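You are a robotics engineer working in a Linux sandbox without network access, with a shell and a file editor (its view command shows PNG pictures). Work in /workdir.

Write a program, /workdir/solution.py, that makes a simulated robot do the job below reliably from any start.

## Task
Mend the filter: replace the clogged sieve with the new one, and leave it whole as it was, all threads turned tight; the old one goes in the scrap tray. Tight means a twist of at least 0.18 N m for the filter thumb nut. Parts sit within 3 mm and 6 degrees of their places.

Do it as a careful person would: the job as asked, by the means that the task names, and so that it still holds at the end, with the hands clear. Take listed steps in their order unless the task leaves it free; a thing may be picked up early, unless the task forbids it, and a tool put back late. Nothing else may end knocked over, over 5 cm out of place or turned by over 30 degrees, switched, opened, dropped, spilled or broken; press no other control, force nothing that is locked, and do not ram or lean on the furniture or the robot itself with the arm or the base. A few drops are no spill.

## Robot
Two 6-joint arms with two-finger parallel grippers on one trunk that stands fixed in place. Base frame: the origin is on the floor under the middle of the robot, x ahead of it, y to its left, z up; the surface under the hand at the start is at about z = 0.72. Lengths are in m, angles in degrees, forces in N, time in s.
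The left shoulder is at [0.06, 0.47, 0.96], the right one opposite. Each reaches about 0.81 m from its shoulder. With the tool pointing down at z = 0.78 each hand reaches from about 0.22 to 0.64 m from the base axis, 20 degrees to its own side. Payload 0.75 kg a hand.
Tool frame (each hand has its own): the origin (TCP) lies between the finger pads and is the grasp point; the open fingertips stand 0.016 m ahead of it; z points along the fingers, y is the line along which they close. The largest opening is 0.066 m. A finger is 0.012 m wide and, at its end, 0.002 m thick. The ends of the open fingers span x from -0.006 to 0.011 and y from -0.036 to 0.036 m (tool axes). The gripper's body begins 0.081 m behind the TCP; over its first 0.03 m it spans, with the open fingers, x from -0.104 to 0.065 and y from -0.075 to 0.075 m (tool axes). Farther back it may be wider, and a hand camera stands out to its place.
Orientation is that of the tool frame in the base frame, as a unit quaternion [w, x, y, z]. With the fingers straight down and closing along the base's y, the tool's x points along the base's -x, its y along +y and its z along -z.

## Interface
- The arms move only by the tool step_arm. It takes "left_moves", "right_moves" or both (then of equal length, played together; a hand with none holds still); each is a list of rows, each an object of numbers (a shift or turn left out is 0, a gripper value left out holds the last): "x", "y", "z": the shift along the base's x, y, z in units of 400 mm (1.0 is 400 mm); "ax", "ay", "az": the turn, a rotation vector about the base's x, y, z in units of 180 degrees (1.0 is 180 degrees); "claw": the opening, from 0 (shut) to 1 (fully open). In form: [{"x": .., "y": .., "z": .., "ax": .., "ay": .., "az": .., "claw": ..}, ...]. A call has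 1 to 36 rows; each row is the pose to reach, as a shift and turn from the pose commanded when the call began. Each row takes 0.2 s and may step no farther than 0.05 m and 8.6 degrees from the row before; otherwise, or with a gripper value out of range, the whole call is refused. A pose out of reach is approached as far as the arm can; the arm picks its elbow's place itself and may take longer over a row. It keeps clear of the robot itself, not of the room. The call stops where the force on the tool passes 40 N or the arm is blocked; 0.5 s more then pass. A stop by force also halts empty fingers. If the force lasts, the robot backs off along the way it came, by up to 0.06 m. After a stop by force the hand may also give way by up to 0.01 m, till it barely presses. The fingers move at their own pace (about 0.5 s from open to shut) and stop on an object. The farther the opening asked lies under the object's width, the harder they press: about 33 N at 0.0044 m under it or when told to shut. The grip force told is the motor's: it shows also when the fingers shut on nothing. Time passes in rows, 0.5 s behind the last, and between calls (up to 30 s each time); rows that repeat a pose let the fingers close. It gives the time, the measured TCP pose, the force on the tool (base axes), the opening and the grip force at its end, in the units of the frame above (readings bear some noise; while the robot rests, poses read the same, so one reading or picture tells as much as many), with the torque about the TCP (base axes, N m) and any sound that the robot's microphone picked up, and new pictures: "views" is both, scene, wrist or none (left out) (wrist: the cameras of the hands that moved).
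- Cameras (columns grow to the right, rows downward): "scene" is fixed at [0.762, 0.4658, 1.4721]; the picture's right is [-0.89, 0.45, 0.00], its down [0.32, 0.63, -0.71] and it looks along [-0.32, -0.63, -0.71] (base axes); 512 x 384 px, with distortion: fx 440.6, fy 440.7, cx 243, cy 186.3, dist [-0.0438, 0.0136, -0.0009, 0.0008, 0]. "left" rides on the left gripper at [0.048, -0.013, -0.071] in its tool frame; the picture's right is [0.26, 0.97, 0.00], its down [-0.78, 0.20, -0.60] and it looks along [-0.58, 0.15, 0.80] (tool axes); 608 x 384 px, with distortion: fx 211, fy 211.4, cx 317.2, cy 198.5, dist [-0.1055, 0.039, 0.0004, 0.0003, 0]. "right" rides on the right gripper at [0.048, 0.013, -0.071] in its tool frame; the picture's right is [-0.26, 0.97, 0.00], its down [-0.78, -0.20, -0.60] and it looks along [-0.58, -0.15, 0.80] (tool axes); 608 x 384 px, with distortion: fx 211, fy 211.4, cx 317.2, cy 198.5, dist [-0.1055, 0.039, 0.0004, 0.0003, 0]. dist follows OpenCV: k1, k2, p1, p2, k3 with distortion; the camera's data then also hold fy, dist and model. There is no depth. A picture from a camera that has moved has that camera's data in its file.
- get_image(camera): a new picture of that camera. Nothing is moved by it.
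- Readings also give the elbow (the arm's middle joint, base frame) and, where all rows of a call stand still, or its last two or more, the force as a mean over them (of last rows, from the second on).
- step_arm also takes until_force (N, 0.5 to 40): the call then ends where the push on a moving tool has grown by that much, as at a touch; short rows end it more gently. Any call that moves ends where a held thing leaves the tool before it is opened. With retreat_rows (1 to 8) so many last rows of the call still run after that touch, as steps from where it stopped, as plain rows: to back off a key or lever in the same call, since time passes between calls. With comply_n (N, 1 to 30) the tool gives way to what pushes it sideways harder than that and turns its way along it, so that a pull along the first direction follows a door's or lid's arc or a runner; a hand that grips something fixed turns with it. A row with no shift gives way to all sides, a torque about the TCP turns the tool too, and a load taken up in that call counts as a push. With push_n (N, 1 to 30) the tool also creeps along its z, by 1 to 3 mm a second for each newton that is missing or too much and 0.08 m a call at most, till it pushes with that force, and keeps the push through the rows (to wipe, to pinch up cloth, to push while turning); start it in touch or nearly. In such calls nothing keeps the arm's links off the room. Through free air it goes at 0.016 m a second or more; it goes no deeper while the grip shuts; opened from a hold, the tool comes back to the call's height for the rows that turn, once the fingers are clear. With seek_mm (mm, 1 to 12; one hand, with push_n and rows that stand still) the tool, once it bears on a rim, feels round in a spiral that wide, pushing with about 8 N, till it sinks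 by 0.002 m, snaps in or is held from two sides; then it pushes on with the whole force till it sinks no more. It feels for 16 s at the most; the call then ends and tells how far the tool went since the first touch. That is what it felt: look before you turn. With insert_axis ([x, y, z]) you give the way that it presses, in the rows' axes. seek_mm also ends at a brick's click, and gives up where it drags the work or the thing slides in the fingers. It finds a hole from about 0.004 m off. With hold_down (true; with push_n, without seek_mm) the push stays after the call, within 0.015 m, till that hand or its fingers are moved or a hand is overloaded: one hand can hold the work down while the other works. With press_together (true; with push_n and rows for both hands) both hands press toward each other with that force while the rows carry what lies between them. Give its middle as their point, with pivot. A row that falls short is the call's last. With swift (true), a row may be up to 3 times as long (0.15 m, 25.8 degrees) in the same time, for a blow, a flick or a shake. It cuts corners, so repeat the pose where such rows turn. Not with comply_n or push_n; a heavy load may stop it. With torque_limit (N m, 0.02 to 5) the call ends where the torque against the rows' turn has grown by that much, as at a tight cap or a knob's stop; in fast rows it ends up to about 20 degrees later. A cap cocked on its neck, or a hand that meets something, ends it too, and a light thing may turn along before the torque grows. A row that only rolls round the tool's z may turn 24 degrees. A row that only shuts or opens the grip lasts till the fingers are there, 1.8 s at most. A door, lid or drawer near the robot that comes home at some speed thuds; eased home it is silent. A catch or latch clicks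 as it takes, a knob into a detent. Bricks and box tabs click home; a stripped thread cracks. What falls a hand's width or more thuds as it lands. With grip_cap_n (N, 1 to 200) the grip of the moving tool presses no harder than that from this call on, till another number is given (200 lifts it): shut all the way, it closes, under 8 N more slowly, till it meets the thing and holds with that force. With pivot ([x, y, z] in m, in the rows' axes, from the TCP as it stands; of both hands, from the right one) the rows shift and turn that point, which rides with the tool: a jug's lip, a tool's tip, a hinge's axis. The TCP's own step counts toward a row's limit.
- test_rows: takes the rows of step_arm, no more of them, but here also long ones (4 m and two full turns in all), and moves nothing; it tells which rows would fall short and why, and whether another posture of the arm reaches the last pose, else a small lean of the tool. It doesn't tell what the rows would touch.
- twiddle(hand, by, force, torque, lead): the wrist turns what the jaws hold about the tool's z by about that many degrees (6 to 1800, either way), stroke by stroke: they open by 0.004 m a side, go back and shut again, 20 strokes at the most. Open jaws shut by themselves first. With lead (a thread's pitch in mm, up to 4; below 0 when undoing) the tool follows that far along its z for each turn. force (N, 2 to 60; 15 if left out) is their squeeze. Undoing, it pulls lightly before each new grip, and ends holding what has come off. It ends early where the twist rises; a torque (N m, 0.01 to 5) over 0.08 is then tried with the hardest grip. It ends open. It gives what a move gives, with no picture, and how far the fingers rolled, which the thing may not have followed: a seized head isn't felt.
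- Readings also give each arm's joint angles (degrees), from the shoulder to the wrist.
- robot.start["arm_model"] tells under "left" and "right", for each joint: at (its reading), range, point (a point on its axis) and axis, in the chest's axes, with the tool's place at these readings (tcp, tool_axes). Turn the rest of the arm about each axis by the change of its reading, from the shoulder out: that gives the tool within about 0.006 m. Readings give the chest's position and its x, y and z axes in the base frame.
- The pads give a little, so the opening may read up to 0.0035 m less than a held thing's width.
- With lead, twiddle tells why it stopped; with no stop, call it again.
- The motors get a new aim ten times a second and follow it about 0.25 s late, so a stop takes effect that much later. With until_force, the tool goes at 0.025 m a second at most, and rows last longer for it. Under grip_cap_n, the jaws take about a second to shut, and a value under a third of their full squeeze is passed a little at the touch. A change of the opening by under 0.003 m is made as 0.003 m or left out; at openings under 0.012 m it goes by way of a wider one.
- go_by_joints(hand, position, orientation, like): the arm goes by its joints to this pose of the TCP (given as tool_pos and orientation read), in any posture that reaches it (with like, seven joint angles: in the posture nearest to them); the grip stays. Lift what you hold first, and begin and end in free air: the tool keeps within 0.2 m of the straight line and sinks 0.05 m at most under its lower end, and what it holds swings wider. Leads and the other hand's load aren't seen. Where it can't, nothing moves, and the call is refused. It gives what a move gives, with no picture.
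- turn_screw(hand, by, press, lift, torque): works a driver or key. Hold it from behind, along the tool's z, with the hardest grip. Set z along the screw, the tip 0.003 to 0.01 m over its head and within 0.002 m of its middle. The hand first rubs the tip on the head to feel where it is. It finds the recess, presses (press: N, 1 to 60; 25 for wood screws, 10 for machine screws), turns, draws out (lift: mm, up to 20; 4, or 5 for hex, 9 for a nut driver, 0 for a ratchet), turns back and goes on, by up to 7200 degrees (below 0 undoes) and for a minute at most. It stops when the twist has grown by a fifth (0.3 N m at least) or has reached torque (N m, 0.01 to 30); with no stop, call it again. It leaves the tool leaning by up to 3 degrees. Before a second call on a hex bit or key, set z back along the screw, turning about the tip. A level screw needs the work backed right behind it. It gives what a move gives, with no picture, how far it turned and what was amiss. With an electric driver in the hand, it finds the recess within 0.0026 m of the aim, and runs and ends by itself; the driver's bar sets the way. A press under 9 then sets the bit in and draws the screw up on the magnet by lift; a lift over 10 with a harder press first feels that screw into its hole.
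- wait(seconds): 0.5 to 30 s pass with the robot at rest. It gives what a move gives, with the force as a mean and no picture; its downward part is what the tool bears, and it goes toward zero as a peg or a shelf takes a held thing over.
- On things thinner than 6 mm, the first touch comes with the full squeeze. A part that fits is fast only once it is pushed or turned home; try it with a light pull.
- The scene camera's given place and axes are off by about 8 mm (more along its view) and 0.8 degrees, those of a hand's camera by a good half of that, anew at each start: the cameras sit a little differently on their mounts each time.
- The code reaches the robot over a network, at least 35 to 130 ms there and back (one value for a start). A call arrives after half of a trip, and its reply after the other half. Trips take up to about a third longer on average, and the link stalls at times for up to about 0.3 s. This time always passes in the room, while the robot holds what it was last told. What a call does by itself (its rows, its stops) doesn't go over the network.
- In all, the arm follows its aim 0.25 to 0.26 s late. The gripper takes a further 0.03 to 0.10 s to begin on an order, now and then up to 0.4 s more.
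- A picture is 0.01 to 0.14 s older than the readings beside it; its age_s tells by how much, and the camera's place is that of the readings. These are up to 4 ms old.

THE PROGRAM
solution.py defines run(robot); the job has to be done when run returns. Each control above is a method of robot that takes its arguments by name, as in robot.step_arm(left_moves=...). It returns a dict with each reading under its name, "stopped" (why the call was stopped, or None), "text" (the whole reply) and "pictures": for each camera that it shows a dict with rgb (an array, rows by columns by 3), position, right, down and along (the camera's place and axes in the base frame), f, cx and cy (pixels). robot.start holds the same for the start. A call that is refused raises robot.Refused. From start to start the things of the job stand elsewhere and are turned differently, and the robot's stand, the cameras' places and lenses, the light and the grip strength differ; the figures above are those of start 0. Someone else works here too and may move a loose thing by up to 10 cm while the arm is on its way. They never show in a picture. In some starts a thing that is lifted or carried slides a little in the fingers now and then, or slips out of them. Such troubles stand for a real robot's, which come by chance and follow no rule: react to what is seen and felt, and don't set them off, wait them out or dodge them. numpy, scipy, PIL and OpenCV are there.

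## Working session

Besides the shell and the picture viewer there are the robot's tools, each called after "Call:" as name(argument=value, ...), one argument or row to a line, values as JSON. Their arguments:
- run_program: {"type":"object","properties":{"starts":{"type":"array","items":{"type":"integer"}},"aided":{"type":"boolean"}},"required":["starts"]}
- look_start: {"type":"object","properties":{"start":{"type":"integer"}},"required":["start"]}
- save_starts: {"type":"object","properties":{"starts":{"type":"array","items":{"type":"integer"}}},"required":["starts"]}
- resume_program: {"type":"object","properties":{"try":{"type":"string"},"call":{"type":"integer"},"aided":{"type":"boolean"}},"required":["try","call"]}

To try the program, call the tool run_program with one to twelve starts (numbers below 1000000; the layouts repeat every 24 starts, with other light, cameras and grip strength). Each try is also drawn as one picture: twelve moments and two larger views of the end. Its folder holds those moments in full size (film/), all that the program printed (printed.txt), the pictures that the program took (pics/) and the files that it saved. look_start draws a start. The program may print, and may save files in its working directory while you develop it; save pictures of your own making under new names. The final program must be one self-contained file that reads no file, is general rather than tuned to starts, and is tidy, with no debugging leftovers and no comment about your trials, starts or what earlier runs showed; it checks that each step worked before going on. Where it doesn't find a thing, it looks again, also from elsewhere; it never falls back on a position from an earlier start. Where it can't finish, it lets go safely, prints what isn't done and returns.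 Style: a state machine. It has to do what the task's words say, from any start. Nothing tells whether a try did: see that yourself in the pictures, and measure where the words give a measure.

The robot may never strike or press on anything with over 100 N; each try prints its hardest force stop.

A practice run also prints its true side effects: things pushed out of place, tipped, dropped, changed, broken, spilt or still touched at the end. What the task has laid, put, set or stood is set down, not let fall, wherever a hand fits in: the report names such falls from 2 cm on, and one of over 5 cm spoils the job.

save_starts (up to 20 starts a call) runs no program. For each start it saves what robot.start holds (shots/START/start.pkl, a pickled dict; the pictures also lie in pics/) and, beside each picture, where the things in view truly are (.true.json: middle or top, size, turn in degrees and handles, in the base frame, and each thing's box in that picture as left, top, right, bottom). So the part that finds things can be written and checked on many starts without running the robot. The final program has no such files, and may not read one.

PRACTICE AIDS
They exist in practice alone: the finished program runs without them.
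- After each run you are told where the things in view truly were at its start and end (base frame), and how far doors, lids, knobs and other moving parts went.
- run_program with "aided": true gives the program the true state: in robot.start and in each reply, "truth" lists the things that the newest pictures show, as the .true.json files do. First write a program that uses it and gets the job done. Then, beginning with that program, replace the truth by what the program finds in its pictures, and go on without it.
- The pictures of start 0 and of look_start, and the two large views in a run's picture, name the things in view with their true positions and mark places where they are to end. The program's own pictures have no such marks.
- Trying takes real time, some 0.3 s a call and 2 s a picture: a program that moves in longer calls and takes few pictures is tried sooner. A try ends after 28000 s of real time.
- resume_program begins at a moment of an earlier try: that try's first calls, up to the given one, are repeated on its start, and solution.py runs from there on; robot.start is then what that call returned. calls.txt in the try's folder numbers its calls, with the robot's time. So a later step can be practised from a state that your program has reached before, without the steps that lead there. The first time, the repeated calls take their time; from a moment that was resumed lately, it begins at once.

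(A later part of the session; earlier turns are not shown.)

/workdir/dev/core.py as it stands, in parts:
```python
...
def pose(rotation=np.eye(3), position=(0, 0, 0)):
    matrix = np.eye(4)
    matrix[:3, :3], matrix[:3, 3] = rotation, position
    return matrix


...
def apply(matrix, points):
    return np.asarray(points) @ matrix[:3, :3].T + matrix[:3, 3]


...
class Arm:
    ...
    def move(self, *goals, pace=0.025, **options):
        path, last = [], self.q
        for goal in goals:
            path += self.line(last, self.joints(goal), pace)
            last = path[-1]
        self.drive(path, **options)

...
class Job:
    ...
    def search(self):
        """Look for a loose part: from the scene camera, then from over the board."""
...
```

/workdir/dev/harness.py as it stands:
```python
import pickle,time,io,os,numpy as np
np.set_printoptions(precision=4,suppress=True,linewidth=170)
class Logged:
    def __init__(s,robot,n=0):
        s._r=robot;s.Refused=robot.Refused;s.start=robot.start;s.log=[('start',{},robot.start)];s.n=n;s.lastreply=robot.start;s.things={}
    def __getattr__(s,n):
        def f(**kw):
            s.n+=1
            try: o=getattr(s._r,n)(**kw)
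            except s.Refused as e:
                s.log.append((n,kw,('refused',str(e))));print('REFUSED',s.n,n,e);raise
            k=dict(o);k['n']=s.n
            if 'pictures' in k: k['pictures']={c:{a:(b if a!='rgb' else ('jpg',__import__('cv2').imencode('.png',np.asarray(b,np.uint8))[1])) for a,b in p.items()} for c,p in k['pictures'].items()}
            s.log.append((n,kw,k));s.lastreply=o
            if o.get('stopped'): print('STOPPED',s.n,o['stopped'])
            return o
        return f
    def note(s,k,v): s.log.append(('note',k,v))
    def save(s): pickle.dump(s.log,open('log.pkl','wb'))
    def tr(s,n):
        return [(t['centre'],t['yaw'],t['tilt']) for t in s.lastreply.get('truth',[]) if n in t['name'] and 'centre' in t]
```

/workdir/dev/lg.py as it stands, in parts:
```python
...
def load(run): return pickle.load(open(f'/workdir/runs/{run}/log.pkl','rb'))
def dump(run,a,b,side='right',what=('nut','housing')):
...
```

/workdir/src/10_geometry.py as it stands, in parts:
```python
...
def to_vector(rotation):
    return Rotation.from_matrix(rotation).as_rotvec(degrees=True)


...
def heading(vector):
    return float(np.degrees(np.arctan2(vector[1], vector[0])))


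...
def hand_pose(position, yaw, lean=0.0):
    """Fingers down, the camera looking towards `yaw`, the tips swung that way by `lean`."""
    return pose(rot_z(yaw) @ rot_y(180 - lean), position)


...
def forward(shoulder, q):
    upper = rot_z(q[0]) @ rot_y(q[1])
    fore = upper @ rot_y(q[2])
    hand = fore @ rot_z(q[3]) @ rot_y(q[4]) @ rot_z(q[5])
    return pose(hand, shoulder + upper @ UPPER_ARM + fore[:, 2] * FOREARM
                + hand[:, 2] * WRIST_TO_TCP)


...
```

Call:
run_program(
  starts=[13],
  aided=true,
)

```text
start 13: the program ran to its end; ended at 253 s after 168 calls; force stops 0; side effects: sf nut0 is still touched; picture: runs/019_start13/film.png
truly, at the start (base frame, m): filter housing middle [0.385, -0.124, 0.78], turned -130.0 degrees; new sieve middle [0.542, 0.103, 0.755], turned -132.0 degrees; baffle ring middle [0.377, -0.117, 0.775], turned -130.0 degrees; filter dome middle [0.377, -0.117, 0.782], turned -130.0 degrees; clamp bar middle [0.377, -0.117, 0.81], turned -130.0 degrees; filter thumb nut middle [0.415, -0.071, 0.823], turned -130.0 degrees; filter thumb nut middle [0.339, -0.164, 0.823], turned -130.0 degrees; scrap tray top [0.251, -0.247, 0.732], turned -132.0 degrees; filter service board middle [0.381, -0.074, 0.724], turned -132.0 degrees; scrap tray middle [0.251, -0.247, 0.74], turned -132.0 degrees; filter leaflet middle [0.616, -0.279, 0.853], turned -131.0 degrees
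truly, at the end (base frame, m): filter housing middle [0.385, -0.125, 0.78], turned -130.0 degrees; new sieve middle [0.346, 0.019, 0.755], turned -157.0 degrees; baffle ring middle [0.376, -0.118, 0.775], turned -130.0 degrees; filter dome middle [0.377, -0.118, 0.782], turned -130.0 degrees; clamp bar middle [0.377, -0.118, 0.81], turned -130.0 degrees; filter thumb nut middle [0.286, -0.022, 0.736], turned 135.0 degrees; filter thumb nut middle [0.339, -0.164, 0.823], turned -130.0 degrees; clogged sieve middle [0.377, -0.118, 0.771], turned -130.0 degrees; scrap tray top [0.251, -0.247, 0.732], turned -132.0 degrees; filter service board middle [0.381, -0.074, 0.724], turned -132.0 degrees; scrap tray middle [0.251, -0.247, 0.74], turned -132.0 degrees; filter leaflet middle [0.616, -0.279, 0.853], turned -131.0 degrees
truly, parts that move: sliding glass door slides from 0 (shut) to 1150 (open) mm: 1150 at the start, 1150 to 1150 on the way, 1150 at the end
.7 0.2 -1.1 | -0.9 -0.2 0.9] o25.3 F [3.9,6.7,0.8] Mz -0.15 ([0.415,-0.071,0.828],24.0,0)
   109 r pull 0.1  o25.3 F [6.3,6.7,-11.1] Mz 0.1 ([0.415,-0.071,0.828],99.0,0)
   114 r track q0.69 n311 [0.1 -0.6 0.7 | -0.2 -0.0 0.1] o45.2 F [7.1,9.1,-0.9] Mz 0.09 ([0.415,-0.071,0.828],99.0,0)
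   118 r grasped 0.8  o27.0 F [-0.5,-0.1,0.0] Mz -0.06 ([0.415,-0.071,0.828],99.0,0)
   119 r roll q0.00 n0 [-0.1 -0.5 -0.4 | -0.0 0.3 0.9] o27.0 F [-1.4,-0.7,-0.5] Mz -0.12 ([0.415,-0.071,0.828],173.0,0)
   120 r roll q0.00 n0 [0.5 -0.1 -0.6 | -0.4 -0.1 1.0] o27.0 F [2.7,4.1,-0.2] Mz -0.14 ([0.415,-0.071,0.828],-98.0,0)
   121 r roll q0.00 n0 [0.0 0.4 -1.1 | -0.0 -0.4 1.1] o27.0 F [0.1,1.6,0.6] Mz -0.12 ([0.415,-0.071,0.829],-8.0,0)
   123 r pull 1.1  o27.0 F [-1.7,-1.7,-11.9] Mz 0.13 ([0.415,-0.072,0.83],67.0,1)
   128 r track q0.71 n318 [-0.2 -0.3 0.6 | -0.2 0.1 -0.0] o45.1 F [4.7,5.8,-0.7] Mz 0.08 ([0.415,-0.071,0.829],67.0,0)
   131 r grasped 0.9  o27.0 F [-1.1,-1.8,-0.1] Mz -0.01 ([0.415,-0.071,0.829],67.0,0)
   132 r roll q0.00 n0 [0.0 -0.4 0.5 | 0.7 0.4 0.8] o27.0 F [-4.8,-7.1,-0.3] Mz -0.09 ([0.415,-0.071,0.829],141.0,0)
   133 r roll q0.00 n0 [0.4 -0.0 0.0 | -0.2 0.9 0.7] o27.0 F [-4.7,-4.7,-0.4] Mz -0.14 ([0.415,-0.071,0.83],-129.0,0)
   134 r roll q0.00 n0 [0.1 0.3 -0.1 | -0.9 -0.3 0.9] o27.0 F [4.2,5.2,2.7] Mz -0.13 ([0.415,-0.071,0.83],-38.0,0)
   136 r pull 0.4  o27.0 F [-0.3,1.0,-12.1] Mz 0.14 ([0.415,-0.072,0.831],37.0,0)
   141 r track q0.73 n320 [-0.3 -0.2 1.0 | -0.3 0.0 -0.1] o45.1 F [6.2,6.7,0.3] Mz 0.03 ([0.415,-0.071,0.83],37.0,0)
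   145 r grasped 0.9  o25.3 F [-7.9,-8.2,-0.3] Mz -0.09 ([0.415,-0.071,0.83],37.0,0)
   146 r roll q0.00 n0 [-1.0 -0.1 0.5 | 0.3 0.6 1.3] o25.3 F [-3.5,-3.1,-1.1] Mz -0.11 ([0.415,-0.071,0.831],111.0,0)
   147 r roll q0.00 n0 [-0.5 -0.2 0.5 | -0.6 0.1 1.2] o25.3 F [-5.5,-4.8,0.4] Mz -0.1 ([0.415,-0.071,0.831],-159.0,0)
   148 r roll q0.00 n0 [-0.2 0.0 0.2 | -0.4 -0.5 1.2] o25.3 F [-0.4,1.2,0.6] Mz -0.07 ([0.415,-0.071,0.831],-69.0,1)
   150 r pull 7.4  o25.3 F [2.4,4.4,-4.0] Mz 0.09 ([0.415,-0.071,0.839],7.0,2)
== 153 t225 choose thumb nut +0.06 [10s]
== 153 t225 take thumb nut +0.06 [10s]
   155 r track q0.79 n169 [-0.1 -0.0 0.5 | -0.0 -0.2 0.1] o45.4 F [2.2,1.6,-2.7] Mz 0.1 ([0.415,-0.071,0.831],7.0,0)
== 161 t239 set_down thumb nut +0.06 [12s]
   165 r hold q0.86 n47 [-0.2 0.0 0.6 | -0.0 -0.6 0.0] o26.9 F [0.7,1.1,3.1] Mz -0.08 ([0.287,-0.023,0.774],135.0,0)
Setback: out of reach
== 168 t253 recover thumb nut +0.06 [13s]
```

```bash
cd /workdir && grep -v " roll " runs/019_start13/printed.txt | cut -c1-170 | head -70; python3 - <<'E'
import sys;sys.path.insert(0,'dev')
import pickle
L=pickle.load(open('runs/019_start13/log.pkl','rb'))
for n,k,o in L[-4:]:
    if n!='note': print(n,o['text'],k)
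E
ls runs/019_start13 runs/019_start13/cp
```

```text
== 0 t0 find_filter  [1s]
== 0 t0 survey  [2s]
   5 r fingers q0.96 n60 [5.3 3.9 -9.4 | -0.1 0.4 -0.2] o66.0 F [-7.2,-8.7,-1.4] Mz -0.06 
   5 r sight q0.77 n360 [9.9 -5.1 -3.0 | -4.9 0.2 10.7] o66.0 F [-7.2,-8.7,-1.4] Mz -0.06 
   7 r fingers q0.92 n60 [0.0 -0.0 -0.1 | -0.0 0.1 -0.0] o66.0 F [-7.7,-9.2,-0.4] Mz 0.03 
   7 r sight q0.75 n254 [0.3 0.7 -2.1 | 1.1 -0.2 0.3] o66.0 F [-7.7,-9.2,-0.4] Mz 0.03 
   9 r fingers q0.86 n60 [0.0 -0.0 -0.0 | -0.0 0.0 -0.0] o66.0 F [8.2,10.2,-0.6] Mz 0.11 
   9 r sight q0.76 n307 [-1.2 -1.3 0.3 | -1.0 0.3 -0.1] o66.0 F [8.2,10.2,-0.6] Mz 0.11 
   11 r fingers q0.96 n60 [0.1 0.0 -0.1 | -0.0 0.1 -0.0] o66.0 F [6.6,7.7,-2.6] Mz -0.1 
   11 r sight q0.80 n305 [-0.1 -0.6 0.7 | -0.5 0.5 -0.1] o66.0 F [6.6,7.7,-2.6] Mz -0.1 
   13 r sight q0.72 n292 [-0.5 -3.8 0.2 | -2.6 0.3 -0.1] o66.0 F [-7.5,-8.6,-1.3] Mz -0.07 
   15 r sight q0.70 n302 [-0.5 0.5 0.1 | -0.0 0.4 -0.0] o66.0 F [-2.8,-2.6,1.9] Mz -0.09 
   17 r sight q0.80 n301 [1.4 -0.1 0.6 | -0.1 -0.2 0.2] o66.0 F [-8.5,-10.3,-0.1] Mz 0.08 
   20 l fingers q0.95 n60 [4.4 -4.2 -3.3 | 0.1 0.3 -0.1] o66.0 F [-8.9,16.2,-2.7] Mz 0.07 
   20 l sight q0.89 n220 [-7.5 -19.0 2.1 | -1.3 0.3 -2.7] o66.0 F [-8.9,16.2,-2.7] Mz 0.07 
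   22 l fingers q0.91 n60 [0.0 -0.0 -0.0 | -0.0 0.0 -0.0] o66.0 F [-3.7,5.9,0.7] Mz 0.07 
   22 l sight q0.80 n196 [-1.7 -0.5 -0.5 | 0.8 0.3 -0.1] o66.0 F [-3.7,5.9,0.7] Mz 0.07 
   24 l fingers q0.87 n60 [-0.0 -0.1 -0.1 | 0.0 0.1 -0.0] o66.0 F [-2.0,2.7,-4.3] Mz 0.08 
   24 l sight q0.79 n339 [0.1 1.7 -0.5 | 1.2 0.2 0.1] o66.0 F [-2.0,2.7,-4.3] Mz 0.08 
   26 l fingers q0.87 n60 [-0.0 -0.0 -0.0 | 0.0 0.0 -0.0] o66.0 F [-10.1,17.1,-0.5] Mz -0.1 
   26 l sight q0.83 n206 [-0.6 -0.2 0.6 | -0.5 0.2 -0.3] o66.0 F [-10.1,17.1,-0.5] Mz -0.1 
   28 l sight q0.83 n214 [-0.3 -1.2 0.0 | -0.5 0.1 -0.4] o66.0 F [2.2,-5.5,-2.4] Mz -0.1 
   30 l sight q0.80 n320 [0.1 -0.2 0.6 | 0.1 -0.1 0.0] o66.0 F [-7.0,12.5,-1.2] Mz -0.08 
   32 l sight q0.81 n206 [-0.3 -0.6 0.3 | -0.7 0.3 -0.1] o66.0 F [9.6,-20.4,-0.2] Mz 0.09 
== 33 t0 choose  [8s]
== 33 t0 take new sieve +0.00 [8s]
   35 l recognise new sieve q0.75 n72 [11.7 3.6 0.4 | -0.2 -0.3 0.1] o29.9 F [-5.0,4.3,1.2] Mz -0.08 ([0.542,0.103,0.755],-132.0,0)
== 35 t0 choose new sieve +0.00 [8s]
== 35 t0 take new sieve +0.00 [8s]
   37 l recognise new sieve q0.76 n75 [0.4 -0.1 0.5 | -0.3 -0.3 -0.1] o29.9 F [5.1,-3.3,-4.3] Mz 0.15 ([0.542,0.103,0.755],-132.0,0)
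== 45 t82 set_down new sieve +0.00 [9s]
   47 l hold q0.76 n34 [-1.4 0.0 0.3 | 0.0 0.1 -0.0] o10.4 F [7.5,-11.2,-3.0] Mz -0.02 ([0.344,0.022,0.791],-157.0,0)
   51 l rests 1.9  o10.4 F [-6.2,8.4,11.0] Mz 0.08 ([0.346,0.019,0.755],-157.0,0)
   54 l recognise new sieve q0.73 n74 [0.3 0.5 1.1 | 0.2 -0.1 -0.1] o30.4 F [2.6,-3.1,-4.9] Mz -0.11 ([0.346,0.019,0.755],-157.0,0)
== 54 t0 choose new sieve +0.00 [9s]
== 54 t0 unscrew thumb nut +0.06 [9s]
   58 r track q0.73 n335 [0.0 0.1 0.8 | -0.2 0.1 0.5] o45.1 F [-9.3,-11.2,-0.5] Mz 0.09 ([0.415,-0.071,0.823],-130.0,0)
   61 r track q0.68 n304 [0.4 0.3 0.8 | -0.1 0.1 -0.1] o45.1 F [-0.1,1.2,4.0] Mz 0.03 ([0.415,-0.071,0.823],-130.0,0)
   65 r grasped 0.8  o26.4 F [-2.6,-3.1,0.4] Mz 0.0 ([0.415,-0.071,0.823],-130.0,0)
   66 r broke  o25.2 F [2.8,3.6,0.4] Mz -0.09 ([0.415,-0.071,0.824],-97.0,0)
   75 r track q0.69 n304 [0.1 -0.5 0.8 | -0.2 0.0 0.1] o45.2 F [4.5,4.4,-0.2] Mz 0.14 ([0.415,-0.071,0.825],-169.0,0)
   79 r grasped 0.9  o27.2 F [-1.8,-2.3,-0.9] Mz 0.03 ([0.415,-0.071,0.825],-169.0,0)
   88 r track q0.69 n300 [-0.3 -0.5 0.8 | -0.1 0.1 0.0] o45.1 F [-5.0,-6.3,-1.2] Mz 0.06 ([0.415,-0.071,0.826],160.0,0)
   92 r grasped 0.9  o26.9 F [-7.7,-9.3,-0.7] Mz 0.01 ([0.415,-0.071,0.826],160.0,0)
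   101 r track q0.69 n314 [-0.0 0.1 0.3 | -0.1 -0.0 -0.1] o45.6 F [-2.7,-3.0,-0.5] Mz 0.05 ([0.415,-0.071,0.827],132.0,0)
   104 r grasped 0.5  o25.3 F [-5.1,-6.4,0.0] Mz 0.01 ([0.415,-0.071,0.827],132.0,0)
   109 r pull 0.1  o25.3 F [6.3,6.7,-11.1] Mz 0.1 ([0.415,-0.071,0.828],99.0,0)
   114 r track q0.69 n311 [0.1 -0.6 0.7 | -0.2 -0.0 0.1] o45.2 F [7.1,9.1,-0.9] Mz 0.09 ([0.415,-0.071,0.828],99.0,0)
   118 r grasped 0.8  o27.0 F [-0.5,-0.1,0.0] Mz -0.06 ([0.415,-0.071,0.828],99.0,0)
   123 r pull 1.1  o27.0 F [-1.7,-1.7,-11.9] Mz 0.13 ([0.415,-0.072,0.83],67.0,1)
   128 r track q0.71 n318 [-0.2 -0.3 0.6 | -0.2 0.1 -0.0] o45.1 F [4.7,5.8,-0.7] Mz 0.08 ([0.415,-0.071,0.829],67.0,0)
   131 r grasped 0.9  o27.0 F [-1.1,-1.8,-0.1] Mz -0.01 ([0.415,-0.071,0.829],67.0,0)
   136 r pull 0.4  o27.0 F [-0.3,1.0,-12.1] Mz 0.14 ([0.415,-0.072,0.831],37.0,0)
   141 r track q0.73 n320 [-0.3 -0.2 1.0 | -0.3 0.0 -0.1] o45.1 F [6.2,6.7,0.3] Mz 0.03 ([0.415,-0.071,0.83],37.0,0)
   145 r grasped 0.9  o25.3 F [-7.9,-8.2,-0.3] Mz -0.09 ([0.415,-0.071,0.83],37.0,0)
   150 r pull 7.4  o25.3 F [2.4,4.4,-4.0] Mz 0.09 ([0.415,-0.071,0.839],7.0,2)
== 153 t225 choose thumb nut +0.06 [10s]
== 153 t225 take thumb nut +0.06 [10s]
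   155 r track q0.79 n169 [-0.1 -0.0 0.5 | -0.0 -0.2 0.1] o45.4 F [2.2,1.6,-2.7] Mz 0.1 ([0.415,-0.071,0.831],7.0,0)
== 161 t239 set_down thumb nut +0.06 [12s]
   165 r hold q0.86 n47 [-0.2 0.0 0.6 | -0.0 -0.6 0.0] o26.9 F [0.7,1.1,3.1] Mz -0.08 ([0.287,-0.023,0.774],135.0,0)
Setback: out of reach
== 168 t253 recover thumb nut +0.06 [13s]
step_arm time_s: 250.8
left_tool_pos: [0.3144, 0.4399, 1.0561]
left_orientation: [0.015, 0.02, 1.0, -0.009]
left_contact_force: [0.3, 0.0, -0.5]
left_moment: [0.0, -0.03, 0.01]
left_opening: 0.0304
left_grip_force: 0.0
left_joint angles: [6.0, -20.7, 0.0, 111.9, 0.9, 87.0, 3.6]
left_elbow: [0.0101, 0.4749, 1.2621]
right_tool_pos: [0.2867, -0.0193, 0.758]
right_orientation: [0.017, 0.998, 0.047, 0.035]
right_contact_force: [1.0, 1.2, 2.7]
right_moment: [-0.07, 0.12, 0.07]
right_opening: 0.0269
right_grip_force: 32.8
right_joint angles: [65.1, 45.7, 0.0, 78.7, -5.4, 55.5, -117.4]
right_elbow: [0.168, -0.2371, 1.127]
right joints allow a turn about the tool's z of: [290.0, -50.0]
chest position: [0.0001, 0.0001, 0.96]
chest axes: [[1.0, 0.0, 0.0], [0.0, 1.0, 0.0], [0.0, 0.0, 1.0]] {'right_moves': [{'x': 1.9525448537172085e-05, 'y': 0.0002472224502539713, 'z': -0.02325423875286392, 'ax': 0.0004162099503172122, 'ay': -0.0010714607024640806, 'az': -0.0017465248861298127, 'claw': 0.0}, {'x': -0.001636648838371224, 'y': 0.0008699730382204056, 'z': -0.04442495158676146, 'ax': 0.0005197774946480205, 'ay': -0.0016578812323294152, 'az': -0.0012800307472246076, 'claw': 0.0}, {'x': -0.00329860277462915, 'y': 0.0014914120894350073, 'z': -0.06560035611169746, 'ax': 0.000634358809211109, 'ay': -0.002222166077725021, 'az': -0.0007980059446443641, 'claw': 0.0}]}
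step_arm time_s: 251.7
left_tool_pos: [0.3144, 0.4399, 1.0561]
left_orientation: [0.015, 0.02, 1.0, -0.009]
left_contact_force: [-0.2, -0.4, 0.5]
left_moment: [0.04, -0.01, 0.01]
left_opening: 0.0304
left_grip_force: 0.0
left_joint angles: [6.0, -20.7, 0.0, 111.9, 0.9, 87.0, 3.6]
left_elbow: [0.0101, 0.4749, 1.2621]
right_tool_pos: [0.2868, -0.0184, 0.7485]
right_orientation: [0.016, 0.998, 0.049, 0.037]
right_contact_force: [-1.6, -5.2, 4.0]
right_moment: [-0.07, 0.1, 0.02]
right_opening: 0.0269
right_grip_force: 33.2
right_joint angles: [65.2, 46.8, 0.0, 78.7, -5.8, 54.2, -117.2]
right_elbow: [0.1689, -0.234, 1.122]
right joints allow a turn about the tool's z of: [290.0, -50.0]
chest position: [0.0001, 0.0001, 0.96]
chest axes: [[1.0, 0.0, 0.0], [0.0, 1.0, 0.0], [0.0, 0.0, 1.0]] {'right_moves': [{'x': 0.0034165371226541064, 'y': 0.00758129407868572, 'z': -0.007239590742676716, 'ax': 0.0026969582406566645, 'ay': -0.0006347224042185707, 'az': 3.841822773909919e-05, 'claw': 0.0}, {'x': 0.003136990226441927, 'y': 0.008613341472660137, 'z': -0.018502180520500455, 'ax': 0.0029288496690389504, 'ay': -0.0013758281115916777, 'az': 0.0006500609950838333, 'claw': 0.0}]}
step_arm time_s: 252.7
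left_tool_pos: [0.3144, 0.4399, 1.0561]
left_orientation: [0.016, 0.021, 1.0, -0.009]
left_contact_force: [-0.2, -0.2, 0.2]
left_moment: [0.0, 0.0, 0.0]
left_opening: 0.0304
left_grip_force: 0.1
left_joint angles: [6.0, -20.7, 0.0, 111.9, 0.9, 87.0, 3.6]
left_elbow: [0.0101, 0.4749, 1.2621]
right_tool_pos: [0.2869, -0.0185, 0.7456]
right_orientation: [0.017, 0.998, 0.049, 0.038]
right_contact_force: [-6.6, -11.6, 9.5]
right_moment: [0.04, 0.08, 0.02]
right_opening: 0.0269
right_grip_force: 33.5
right_joint angles: [65.2, 47.2, 0.0, 78.7, -5.9, 53.9, -117.1]
right_elbow: [0.1689, -0.2339, 1.1198]
right hand out of reach, approached as far as the arm can: row 2 (row 2: the arm would meet the robot's body; short by 0.003 m and 0.0 degrees)
right joints allow a turn about the tool's z of: [290.0, -50.0]
chest position: [-0.0, -0.0, 0.96]
chest axes: [[1.0, 0.0, 0.0001], [0.0, 1.0, 0.0001], [-0.0001, -0.0001, 1.0]] {'right_moves': [{'x': 0.006847376069049199, 'y': -0.0025582023385485467, 'z': -0.01003684951631223, 'ax': 0.0002503088135406125, 'ay': 0.00012079465063560962, 'az': -0.0016189490674166239, 'claw': 0.0}, {'x': -0.000254086156432215, 'y': 0.0007901544992585698, 'z': -0.019338525421512265, 'ax': 0.00025138401183696056, 'ay': 7.71694070884905e-05, 'az': 0.0003396844565078151, 'claw': 0.0}]}
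runs/019_start13:
calls.txt
cp
film
film.png
log.pkl
pics
printed.txt
solution.py

runs/019_start13/cp:
0000_find_filter.pkl
0000_survey.pkl
0033_take.pkl
0035_take.pkl
0045_set_down.pkl
0054_unscrew.pkl
0153_take.pkl
0161_set_down.pkl
0168_recover.pkl
```

```bash
cd /workdir && cat > tmp/c2.py <<'E'
import sys;sys.path.insert(0,'/workdir/dev')
from core import *
np.set_printoptions(precision=3,suppress=True)
w,x,y,z=[0.017,0.998,0.049,0.038];T=pose(Rotation.from_quat([x,y,z,w]).as_matrix(),[0.2869,-0.0185,0.7456])
C=np.array([(x,y,z) for x in(-.104,.1) for y in(-.107,.107) for z in(-.081,-.16)])
print(apply(T,C));print(T[:3,:3])
E
python3 tmp/c2.py; cat tmp/c.py tmp/d.py tmp/e.py; ls runs/015_start16 runs/016_start13; cat runs/016_start13/printed.txt | head -60
```

```text
[[ 0.167  0.08   0.815]
 [ 0.161  0.082  0.893]
 [ 0.188 -0.133  0.823]
 [ 0.182 -0.13   0.901]
 [ 0.37   0.1    0.83 ]
 [ 0.363  0.103  0.908]
 [ 0.39  -0.113  0.838]
 [ 0.384 -0.11   0.916]]
[[ 0.992  0.096  0.078]
 [ 0.099 -0.995 -0.03 ]
 [ 0.074  0.038 -0.997]]
import sys;sys.path.insert(0,'/workdir/dev')
from lg import *
L=load(sys.argv[1]);side='right';sh=np.array([.06,-.47,.96])
def rd(o):
    w,x,y,z=o[side+'_orientation'];return pose(Rotation.from_quat([x,y,z,w]).as_matrix(),o[side+'_tool_pos'])
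C0=rd(L[0][2]);print(backward(sh,C0))
for name,start in (('measured',C0),('straight',pose(rot_y(180),C0[:3,3]+(0,0,.008)))):
    C=start.copy();n=0;print(name,backward(sh,C)-backward(sh,C0))
    for nm,kw,o in L[1:]:
        if nm!='step_arm' or side+'_moves' not in kw: continue
        r=kw[side+'_moves'][-1];C=pose(from_vector(np.array([r['ax'],r['ay'],r['az']])*180)@C[:3,:3],C[:3,3]+.4*np.array([r['x'],r['y'],r['z']]));n+=1
        if int(sys.argv[2])<=n<=int(sys.argv[3]): print(n,backward(sh,rd(o))[5].round(),(backward(sh,C)-backward(sh,rd(o))).round(2))
import pickle,numpy as np
np.set_printoptions(precision=2,suppress=True,linewidth=170)
for run in ('014_start11','014_start16'):
    D=pickle.load(open(f'runs/{run}/D.pkl','rb'));print(run)
    for r in sorted(set(d[0] for d in D)):
        E=[d for d in D if d[0]==r];q0,c0,c,q1,st=(np.array([d[k] for d in E]) for k in range(1,6))
        mv=q1-q0;lag=c-q1;out=[]
        for j in range(6):
            m=(np.abs(st[:,j])>.25)&(np.abs(mv[:,j])>.08);s=np.sign(st[m,j]);A=np.c_[np.ones(m.sum()),s];x=np.linalg.lstsq(A,lag[m,j],rcond=None)[0]
            z=st[:,j]==0
            out.append('%5.2f %4.2f s%.2f z%.2f'%(x[0],x[1],np.std(lag[m,j]-A@x),np.sqrt(np.mean(mv[z,j]**2))))
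        print(r,' | '.join(out))
D=pickle.load(open(f'runs/014_start16/D.pkl','rb'))
for j in (0,1,2,4):
    E=[d for d in D if d[0]<.56];st=np.array([d[5][j] for d in E]);mv=np.array([d[4][j]-d[1][j] for d in E]);o=np.argsort(st);o=o[st[o]!=0][::2]
    print(j,' '.join('%.2f:%.2f'%(st[i],mv[i]) for i in o))
import sys;sys.path.insert(0,'/workdir/dev')
from lg import *
L=load('013_start13');side='right';sh=np.array([.06,-.47,.96])
def rd(o):
    w,x,y,z=o[side+'_orientation'];return pose(Rotation.from_quat([x,y,z,w]).as_matrix(),o[side+'_tool_pos'])
R=np.array([np.r_[backward(sh,rd(o))-np.array(o['right_joint angles'])[[0,1,3,4,5,6]]] for n,kw,o in L[5:] if isinstance(o,dict)])
print(R[:45].mean(0),R[:45].std(0));print(R[60:].mean(0),R[60:].std(0))
np.set_printoptions(precision=2)
D=pickle.load(open('runs/014_start16/D.pkl','rb'))
for r in (.45,.575):
  E=[d for d in D if d[0]==r]
  for d in E[5:25]:
    print(d[6],'step',d[5],'lag',d[3]-d[4],'cart',untwist(inverse(forward(sh,d[3]))@forward(sh,d[4]))*[1e3,1e3,1e3,1,1,1])
runs/015_start16:
calls.txt
film
film.png
log.pkl
pics
printed.txt
solution.py

runs/016_start13:
calls.txt
film
film.png
log.pkl
pics
printed.txt
solution.py
finger 0.95 60 [ 0.0053  0.0039 -0.0095 -0.0324  0.3045 -0.1602]
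sight 0.79 365 [-0.0018  0.0168 -0.0023  4.8195 -0.4928  5.9651]
finger 0.9 60 [ 0.0001 -0.     -0.0002 -0.0178  0.1027 -0.1066]
sight 0.75 295 [ 0.0007  0.0008 -0.0001  0.263  -0.1463 -0.0291]
finger 0.87 60 [-0.     -0.      0.      0.0092  0.1278 -0.0297]
sight 0.73 318 [ 0.0004 -0.0005 -0.0005 -0.1648 -0.1216  0.0828]
finger 0.96 60 [ 0.     -0.     -0.     -0.0332  0.118  -0.0109]
sight 0.84 325 [ 0.0005  0.0008  0.0006  0.4977 -0.1386 -0.1083]
sight 0.77 251 [-0.0003  0.0004  0.      0.1365  0.1957  0.019 ]
sight 0.79 275 [-0.0007  0.0001  0.      0.0897  0.3504 -0.0355]
sight 0.81 361 [ 0.0003 -0.0002  0.0006 -0.0468 -0.1439  0.0027]
errors [ 0.0009 -0.4061  0.057   5.0733  0.2246  2.5302 -0.     -0.     -0.0006 -0.0024 -0.001   0.0112 -0.195  -0.0305  0.1813] H [ 0.3663 -0.1052  0.728 ] -128.07661424704847
k 0 lean 0.0 Q 0.73 e 0.5 2 orbit [[-0.0, -0.2, 0.2], [-0.4, 0.6, 0.6], [-0.8, -0.3, 0.4], [0.1, -0.8, 0.9], [0.3, 0.2, 1.4]] 0.025 [([0.339, -0.164, 0.824], -170.0, 0)] [([0.385, -0.124, 0.78], -130.0, 0)]
k 1 lean 0.0 Q 0.66 e 0.9 2 orbit [[0.0, 0.0, 0.9], [0.0, 0.0, 1.0], [-0.1, 0.0, 1.2], [-0.2, 0.2, 1.6], [-0.1, 0.1, 1.9]] 0.0265 [([0.339, -0.164, 0.826], 158.0, 0)] [([0.385, -0.124, 0.78], -130.0, 0)]
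k 2 lean 0.0 Q 0.66 e 1.0 1 orbit [[0.4, 0.2, -1.0], [0.3, 0.2, -0.9], [0.1, 0.0, -0.7], [0.4, -0.5, -0.4], [0.6, -0.0, -0.2]] 0.0264 [([0.339, -0.164, 0.827], 130.0, 0)] [([0.385, -0.124, 0.78], -130.0, 0)]
k 3 lean 0.0 Q 0.65 e 0.9 5 orbit [[-0.2, 0.8, 0.9], [-0.3, 0.8, 1.0], [-0.9, 0.1, 1.0], [0.2, -0.7, 1.2], [0.5, 0.4, 1.6]] 0.0248 [([0.339, -0.164, 0.828], 99.0, 0)] [([0.385, -0.124, 0.78], -130.0, 0)]
k 4 lean 0.0 Q 0.64 e 0.8 4 orbit [[0.0, 0.1, -0.9], [-0.2, 0.1, -0.7], [-0.6, -0.1, -0.5], [-0.1, -0.5, -0.1], [0.1, -0.1, 0.2]] 0.0265 [([0.339, -0.164, 0.829], 68.0, 0)] [([0.385, -0.124, 0.78], -130.0, 0)]
k 5 lean 0.0 Q 0.62 e 1.0 0 orbit [[0.4, 0.7, -0.6], [-0.3, 0.9, -0.8], [-1.1, 0.4, -0.5], [0.2, -1.5, -0.2], [1.1, 0.4, 0.3]] 0.0262 [([0.339, -0.164, 0.83], 39.0, 0)] [([0.386, -0.124, 0.78], -130.0, 0)]
   lift 0.01658367507262337
k 6 lean 0.0 Q 0.65 e 0.5 2 orbit [[-0.5, -0.2, -0.6], [0.1, -0.5, -0.5], [0.6, 0.1, -0.3], [-0.2, 0.6, -0.1], [-0.4, 0.2, 0.1]] 0.0248 [([0.338, -0.165, 0.831], 9.0, 1)] [([0.385, -0.125, 0.78], -130.0, 0)]
   lift 6.075046921014904
set at 103.8095446288254
Traceback (most recent call last):
  File "solution.py", line 13, in run
    setdown(robot,a,at(.13,-.15),.0205,.044)
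    ~~~~~~~^^^^^^^^^^^^^^^^^^^^^^^^^^^^^^^^^
  File "/workdir/dev/exp.py", line 73, in setdown
    a.move(shift(z=-.002)@g,free=False);print('set at',(a.tool[2,3]-g[2,3])*1e3);a.grip(opening);snap(robot,a,'set');a.move(shift(z=.04)@g)
                                                                                 ~~~~~~^^^^^^^^^
  File "/workdir/dev/core.py", line 640, in grip
    self.send([self.lead(self.q)] * 3, **options)
    ~~~~~~~~~^^^^^^^^^^^^^^^^^^^^^^^^^^^^^^^^^^^^
  File "/workdir/dev/core.py", line 535, in send
    self.reply = self.robot.step_arm(**{self.side + "_moves": rows}, **options)
                 ~~~~~~~~~~~~~~~~~~~^^^^^^^^^^^^^^^^^^^^^^^^^^^^^^^^^^^^^^^^^^^
  File "/workdir/dev/harness.py", line 8, in f
    try: o=getattr(s._r,n)(**kw)
           ~~~~~~~~~~~~~~~^^^^^^
Refused: row 1 steps farther than a row can; nothing moved
```

```bash
cd /workdir && cp solution.py tmp/dev_solution.py && cat > solution.py <<'E'
import sys,re;sys.path.insert(0,'/workdir/dev')
from devjob import *
def run(robot):
    L=Arm(robot,'left');a=Arm(robot,'right')
    L.move(hand_pose((.3,.45,1.05),0));a.move(hand_pose((.4,-.2,.9),20))
    C=np.array([(x,y,z) for x in(-.104,.1) for y in(-.107,.107) for z in(-.081,-.16)])
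    o=forward(a.shoulder,a.command);R=[]
    for y,z,lean in((-.3,.74,0),(-.15,.74,0),(0,.74,0),(-.15,.8,0),(0,.8,0),(-.15,.84,0),(-.15,.88,0),(-.15,.93,0),(0,.74,15),(.05,.78,25)):
        out=[]
        for roll in range(-150,180,30) if lean==0 else (-30,0,30):
            P=[hand_pose((x,y,z),heading((.27-.06,y+.47))+roll,lean) for x in np.arange(.34,.165,-.005)]
            rows=[dict(zip(('x','y','z','ax','ay','az'),np.r_[(g[:3,3]-o[:3,3])/.4,to_vector(g[:3,:3]@o[:3,:3].T)/180].tolist())) for g in P]
            try: t=robot.test_rows(right_moves=rows)['text']
            except robot.Refused as e: t='refused '+str(e)
            m=re.search(r'row (\d+): the arm would meet',t) or re.search(r'rows? (\d+)',t)
            if roll==0 and y==-.3: print(t)
            if m: g=P[int(m.group(1))-1];out.append('%d:%.3f/%.3f%s'%(heading(-g[:3,0]),g[0,3],apply(g,C)[:,0].min(),'' if 'meet' in t else '?'));R.append((g,'meet' in t))
            else: out.append('%d:-'%roll)
        print(y,z,lean,' '.join(out))
    pickle.dump(R,open('R.pkl','wb'))
E
```

```text
(no output)
```

Call:
run_program(
  starts=[13],
  aided=true,
)

```text
start 13: the program ran to its end; ended at 16 s after 98 calls; force stops 0; side effects: none; picture: runs/020_start13/film.png
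truly, at the start (base frame, m): filter housing middle [0.385, -0.124, 0.78], turned -130.0 degrees; new sieve middle [0.542, 0.103, 0.755], turned -132.0 degrees; baffle ring middle [0.377, -0.117, 0.775], turned -130.0 degrees; filter dome middle [0.377, -0.117, 0.782], turned -130.0 degrees; clamp bar middle [0.377, -0.117, 0.81], turned -130.0 degrees; filter thumb nut middle [0.415, -0.071, 0.823], turned -130.0 degrees; filter thumb nut middle [0.339, -0.164, 0.823], turned -130.0 degrees; scrap tray top [0.251, -0.247, 0.732], turned -132.0 degrees; filter service board middle [0.381, -0.074, 0.724], turned -132.0 degrees; scrap tray middle [0.251, -0.247, 0.74], turned -132.0 degrees; filter leaflet middle [0.616, -0.279, 0.853], turned -131.0 degrees
truly, at the end (base frame, m): filter housing middle [0.385, -0.124, 0.78], turned -130.0 degrees; new sieve middle [0.542, 0.103, 0.755], turned -132.0 degrees; baffle ring middle [0.377, -0.117, 0.775], turned -130.0 degrees; filter dome middle [0.377, -0.117, 0.782], turned -130.0 degrees; clamp bar middle [0.377, -0.117, 0.81], turned -130.0 degrees; filter thumb nut middle [0.415, -0.071, 0.823], turned -130.0 degrees; filter thumb nut middle [0.339, -0.164, 0.823], turned -130.0 degrees; scrap tray top [0.251, -0.247, 0.732], turned -132.0 degrees; filter service board middle [0.381, -0.074, 0.724], turned -132.0 degrees; scrap tray middle [0.251, -0.247, 0.74], turned -132.0 degrees; filter leaflet middle [0.616, -0.279, 0.853], turned -131.0 degrees
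right hand would fall short: row 22, 23, 24, 25, 26, 27, 28, 29, 30, 31, 32, 33, 34, 35 (row 22: the arm would meet the robot's body; short by 0.003 m and 0.0 degrees; no clear posture reaches the last pose from here)
-0.3 0.74 0 -111:0.250/0.113 -81:0.250/0.129 -51:0.240/0.094 -21:0.230/0.098 8:0.240/0.125 38:0.235/0.090 68:0.250/0.114 98:0.250/0.128 128:0.250/0.101 158:0.275/0.140 -171:0.275/0.156
-0.15 0.74 0 -93:0.250/0.137 -63:0.245/0.104 -33:0.230/0.088 -3:0.235/0.129 26:0.235/0.098 56:0.245/0.101 86:0.250/0.137 116:0.250/0.108 146:0.265/0.119 176:0.275/0.165 -153:0.340/0.199?
0 0.74 0 -84:0.250/0.133 -54:0.240/0.095 -24:0.225/0.090 5:0.240/0.129 35:0.235/0.091 65:0.245/0.107 95:0.250/0.133 125:0.245/0.097 155:0.270/0.131 -174:0.275/0.161 -144:0.340/0.193?
-0.15 0.8 0 -93:0.230/0.117 -63:0.230/0.089 -33:0.220/0.078 -3:0.195/0.089 26:0.215/0.078 56:0.230/0.086 86:0.230/0.117 116:0.230/0.088 146:0.220/0.074 176:0.195/0.085 -153:0.340/0.199?
0 0.8 0 -84:0.230/0.113 -54:0.230/0.085 -24:0.215/0.080 5:0.195/0.084 35:0.220/0.076 65:0.230/0.092 95:0.230/0.113 125:0.230/0.082 155:0.215/0.076 -174:0.200/0.086 -144:0.340/0.193?
-0.15 0.84 0 -93:0.210/0.097 -63:0.210/0.069 -33:0.200/0.058 -3:0.185/0.079 26:0.200/0.063 56:0.210/0.066 86:0.210/0.097 116:0.210/0.068 146:0.200/0.054 176:0.180/0.070 -153:0.340/0.199?
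-0.15 0.88 0 -150:- -120:- -90:- -60:- -30:- 0:- 30:- 60:- 90:- 120:- -153:0.340/0.199?
-0.15 0.93 0 -150:- -120:- -90:- -60:- -30:- 0:- 30:- 60:- 90:- 120:- -153:0.340/0.199?
0 0.74 15 35:0.250/0.075 65:0.255/0.101 95:0.245/0.130
0.05 0.78 25 38:0.255/0.064 68:0.245/0.087 98:0.230/0.116
```

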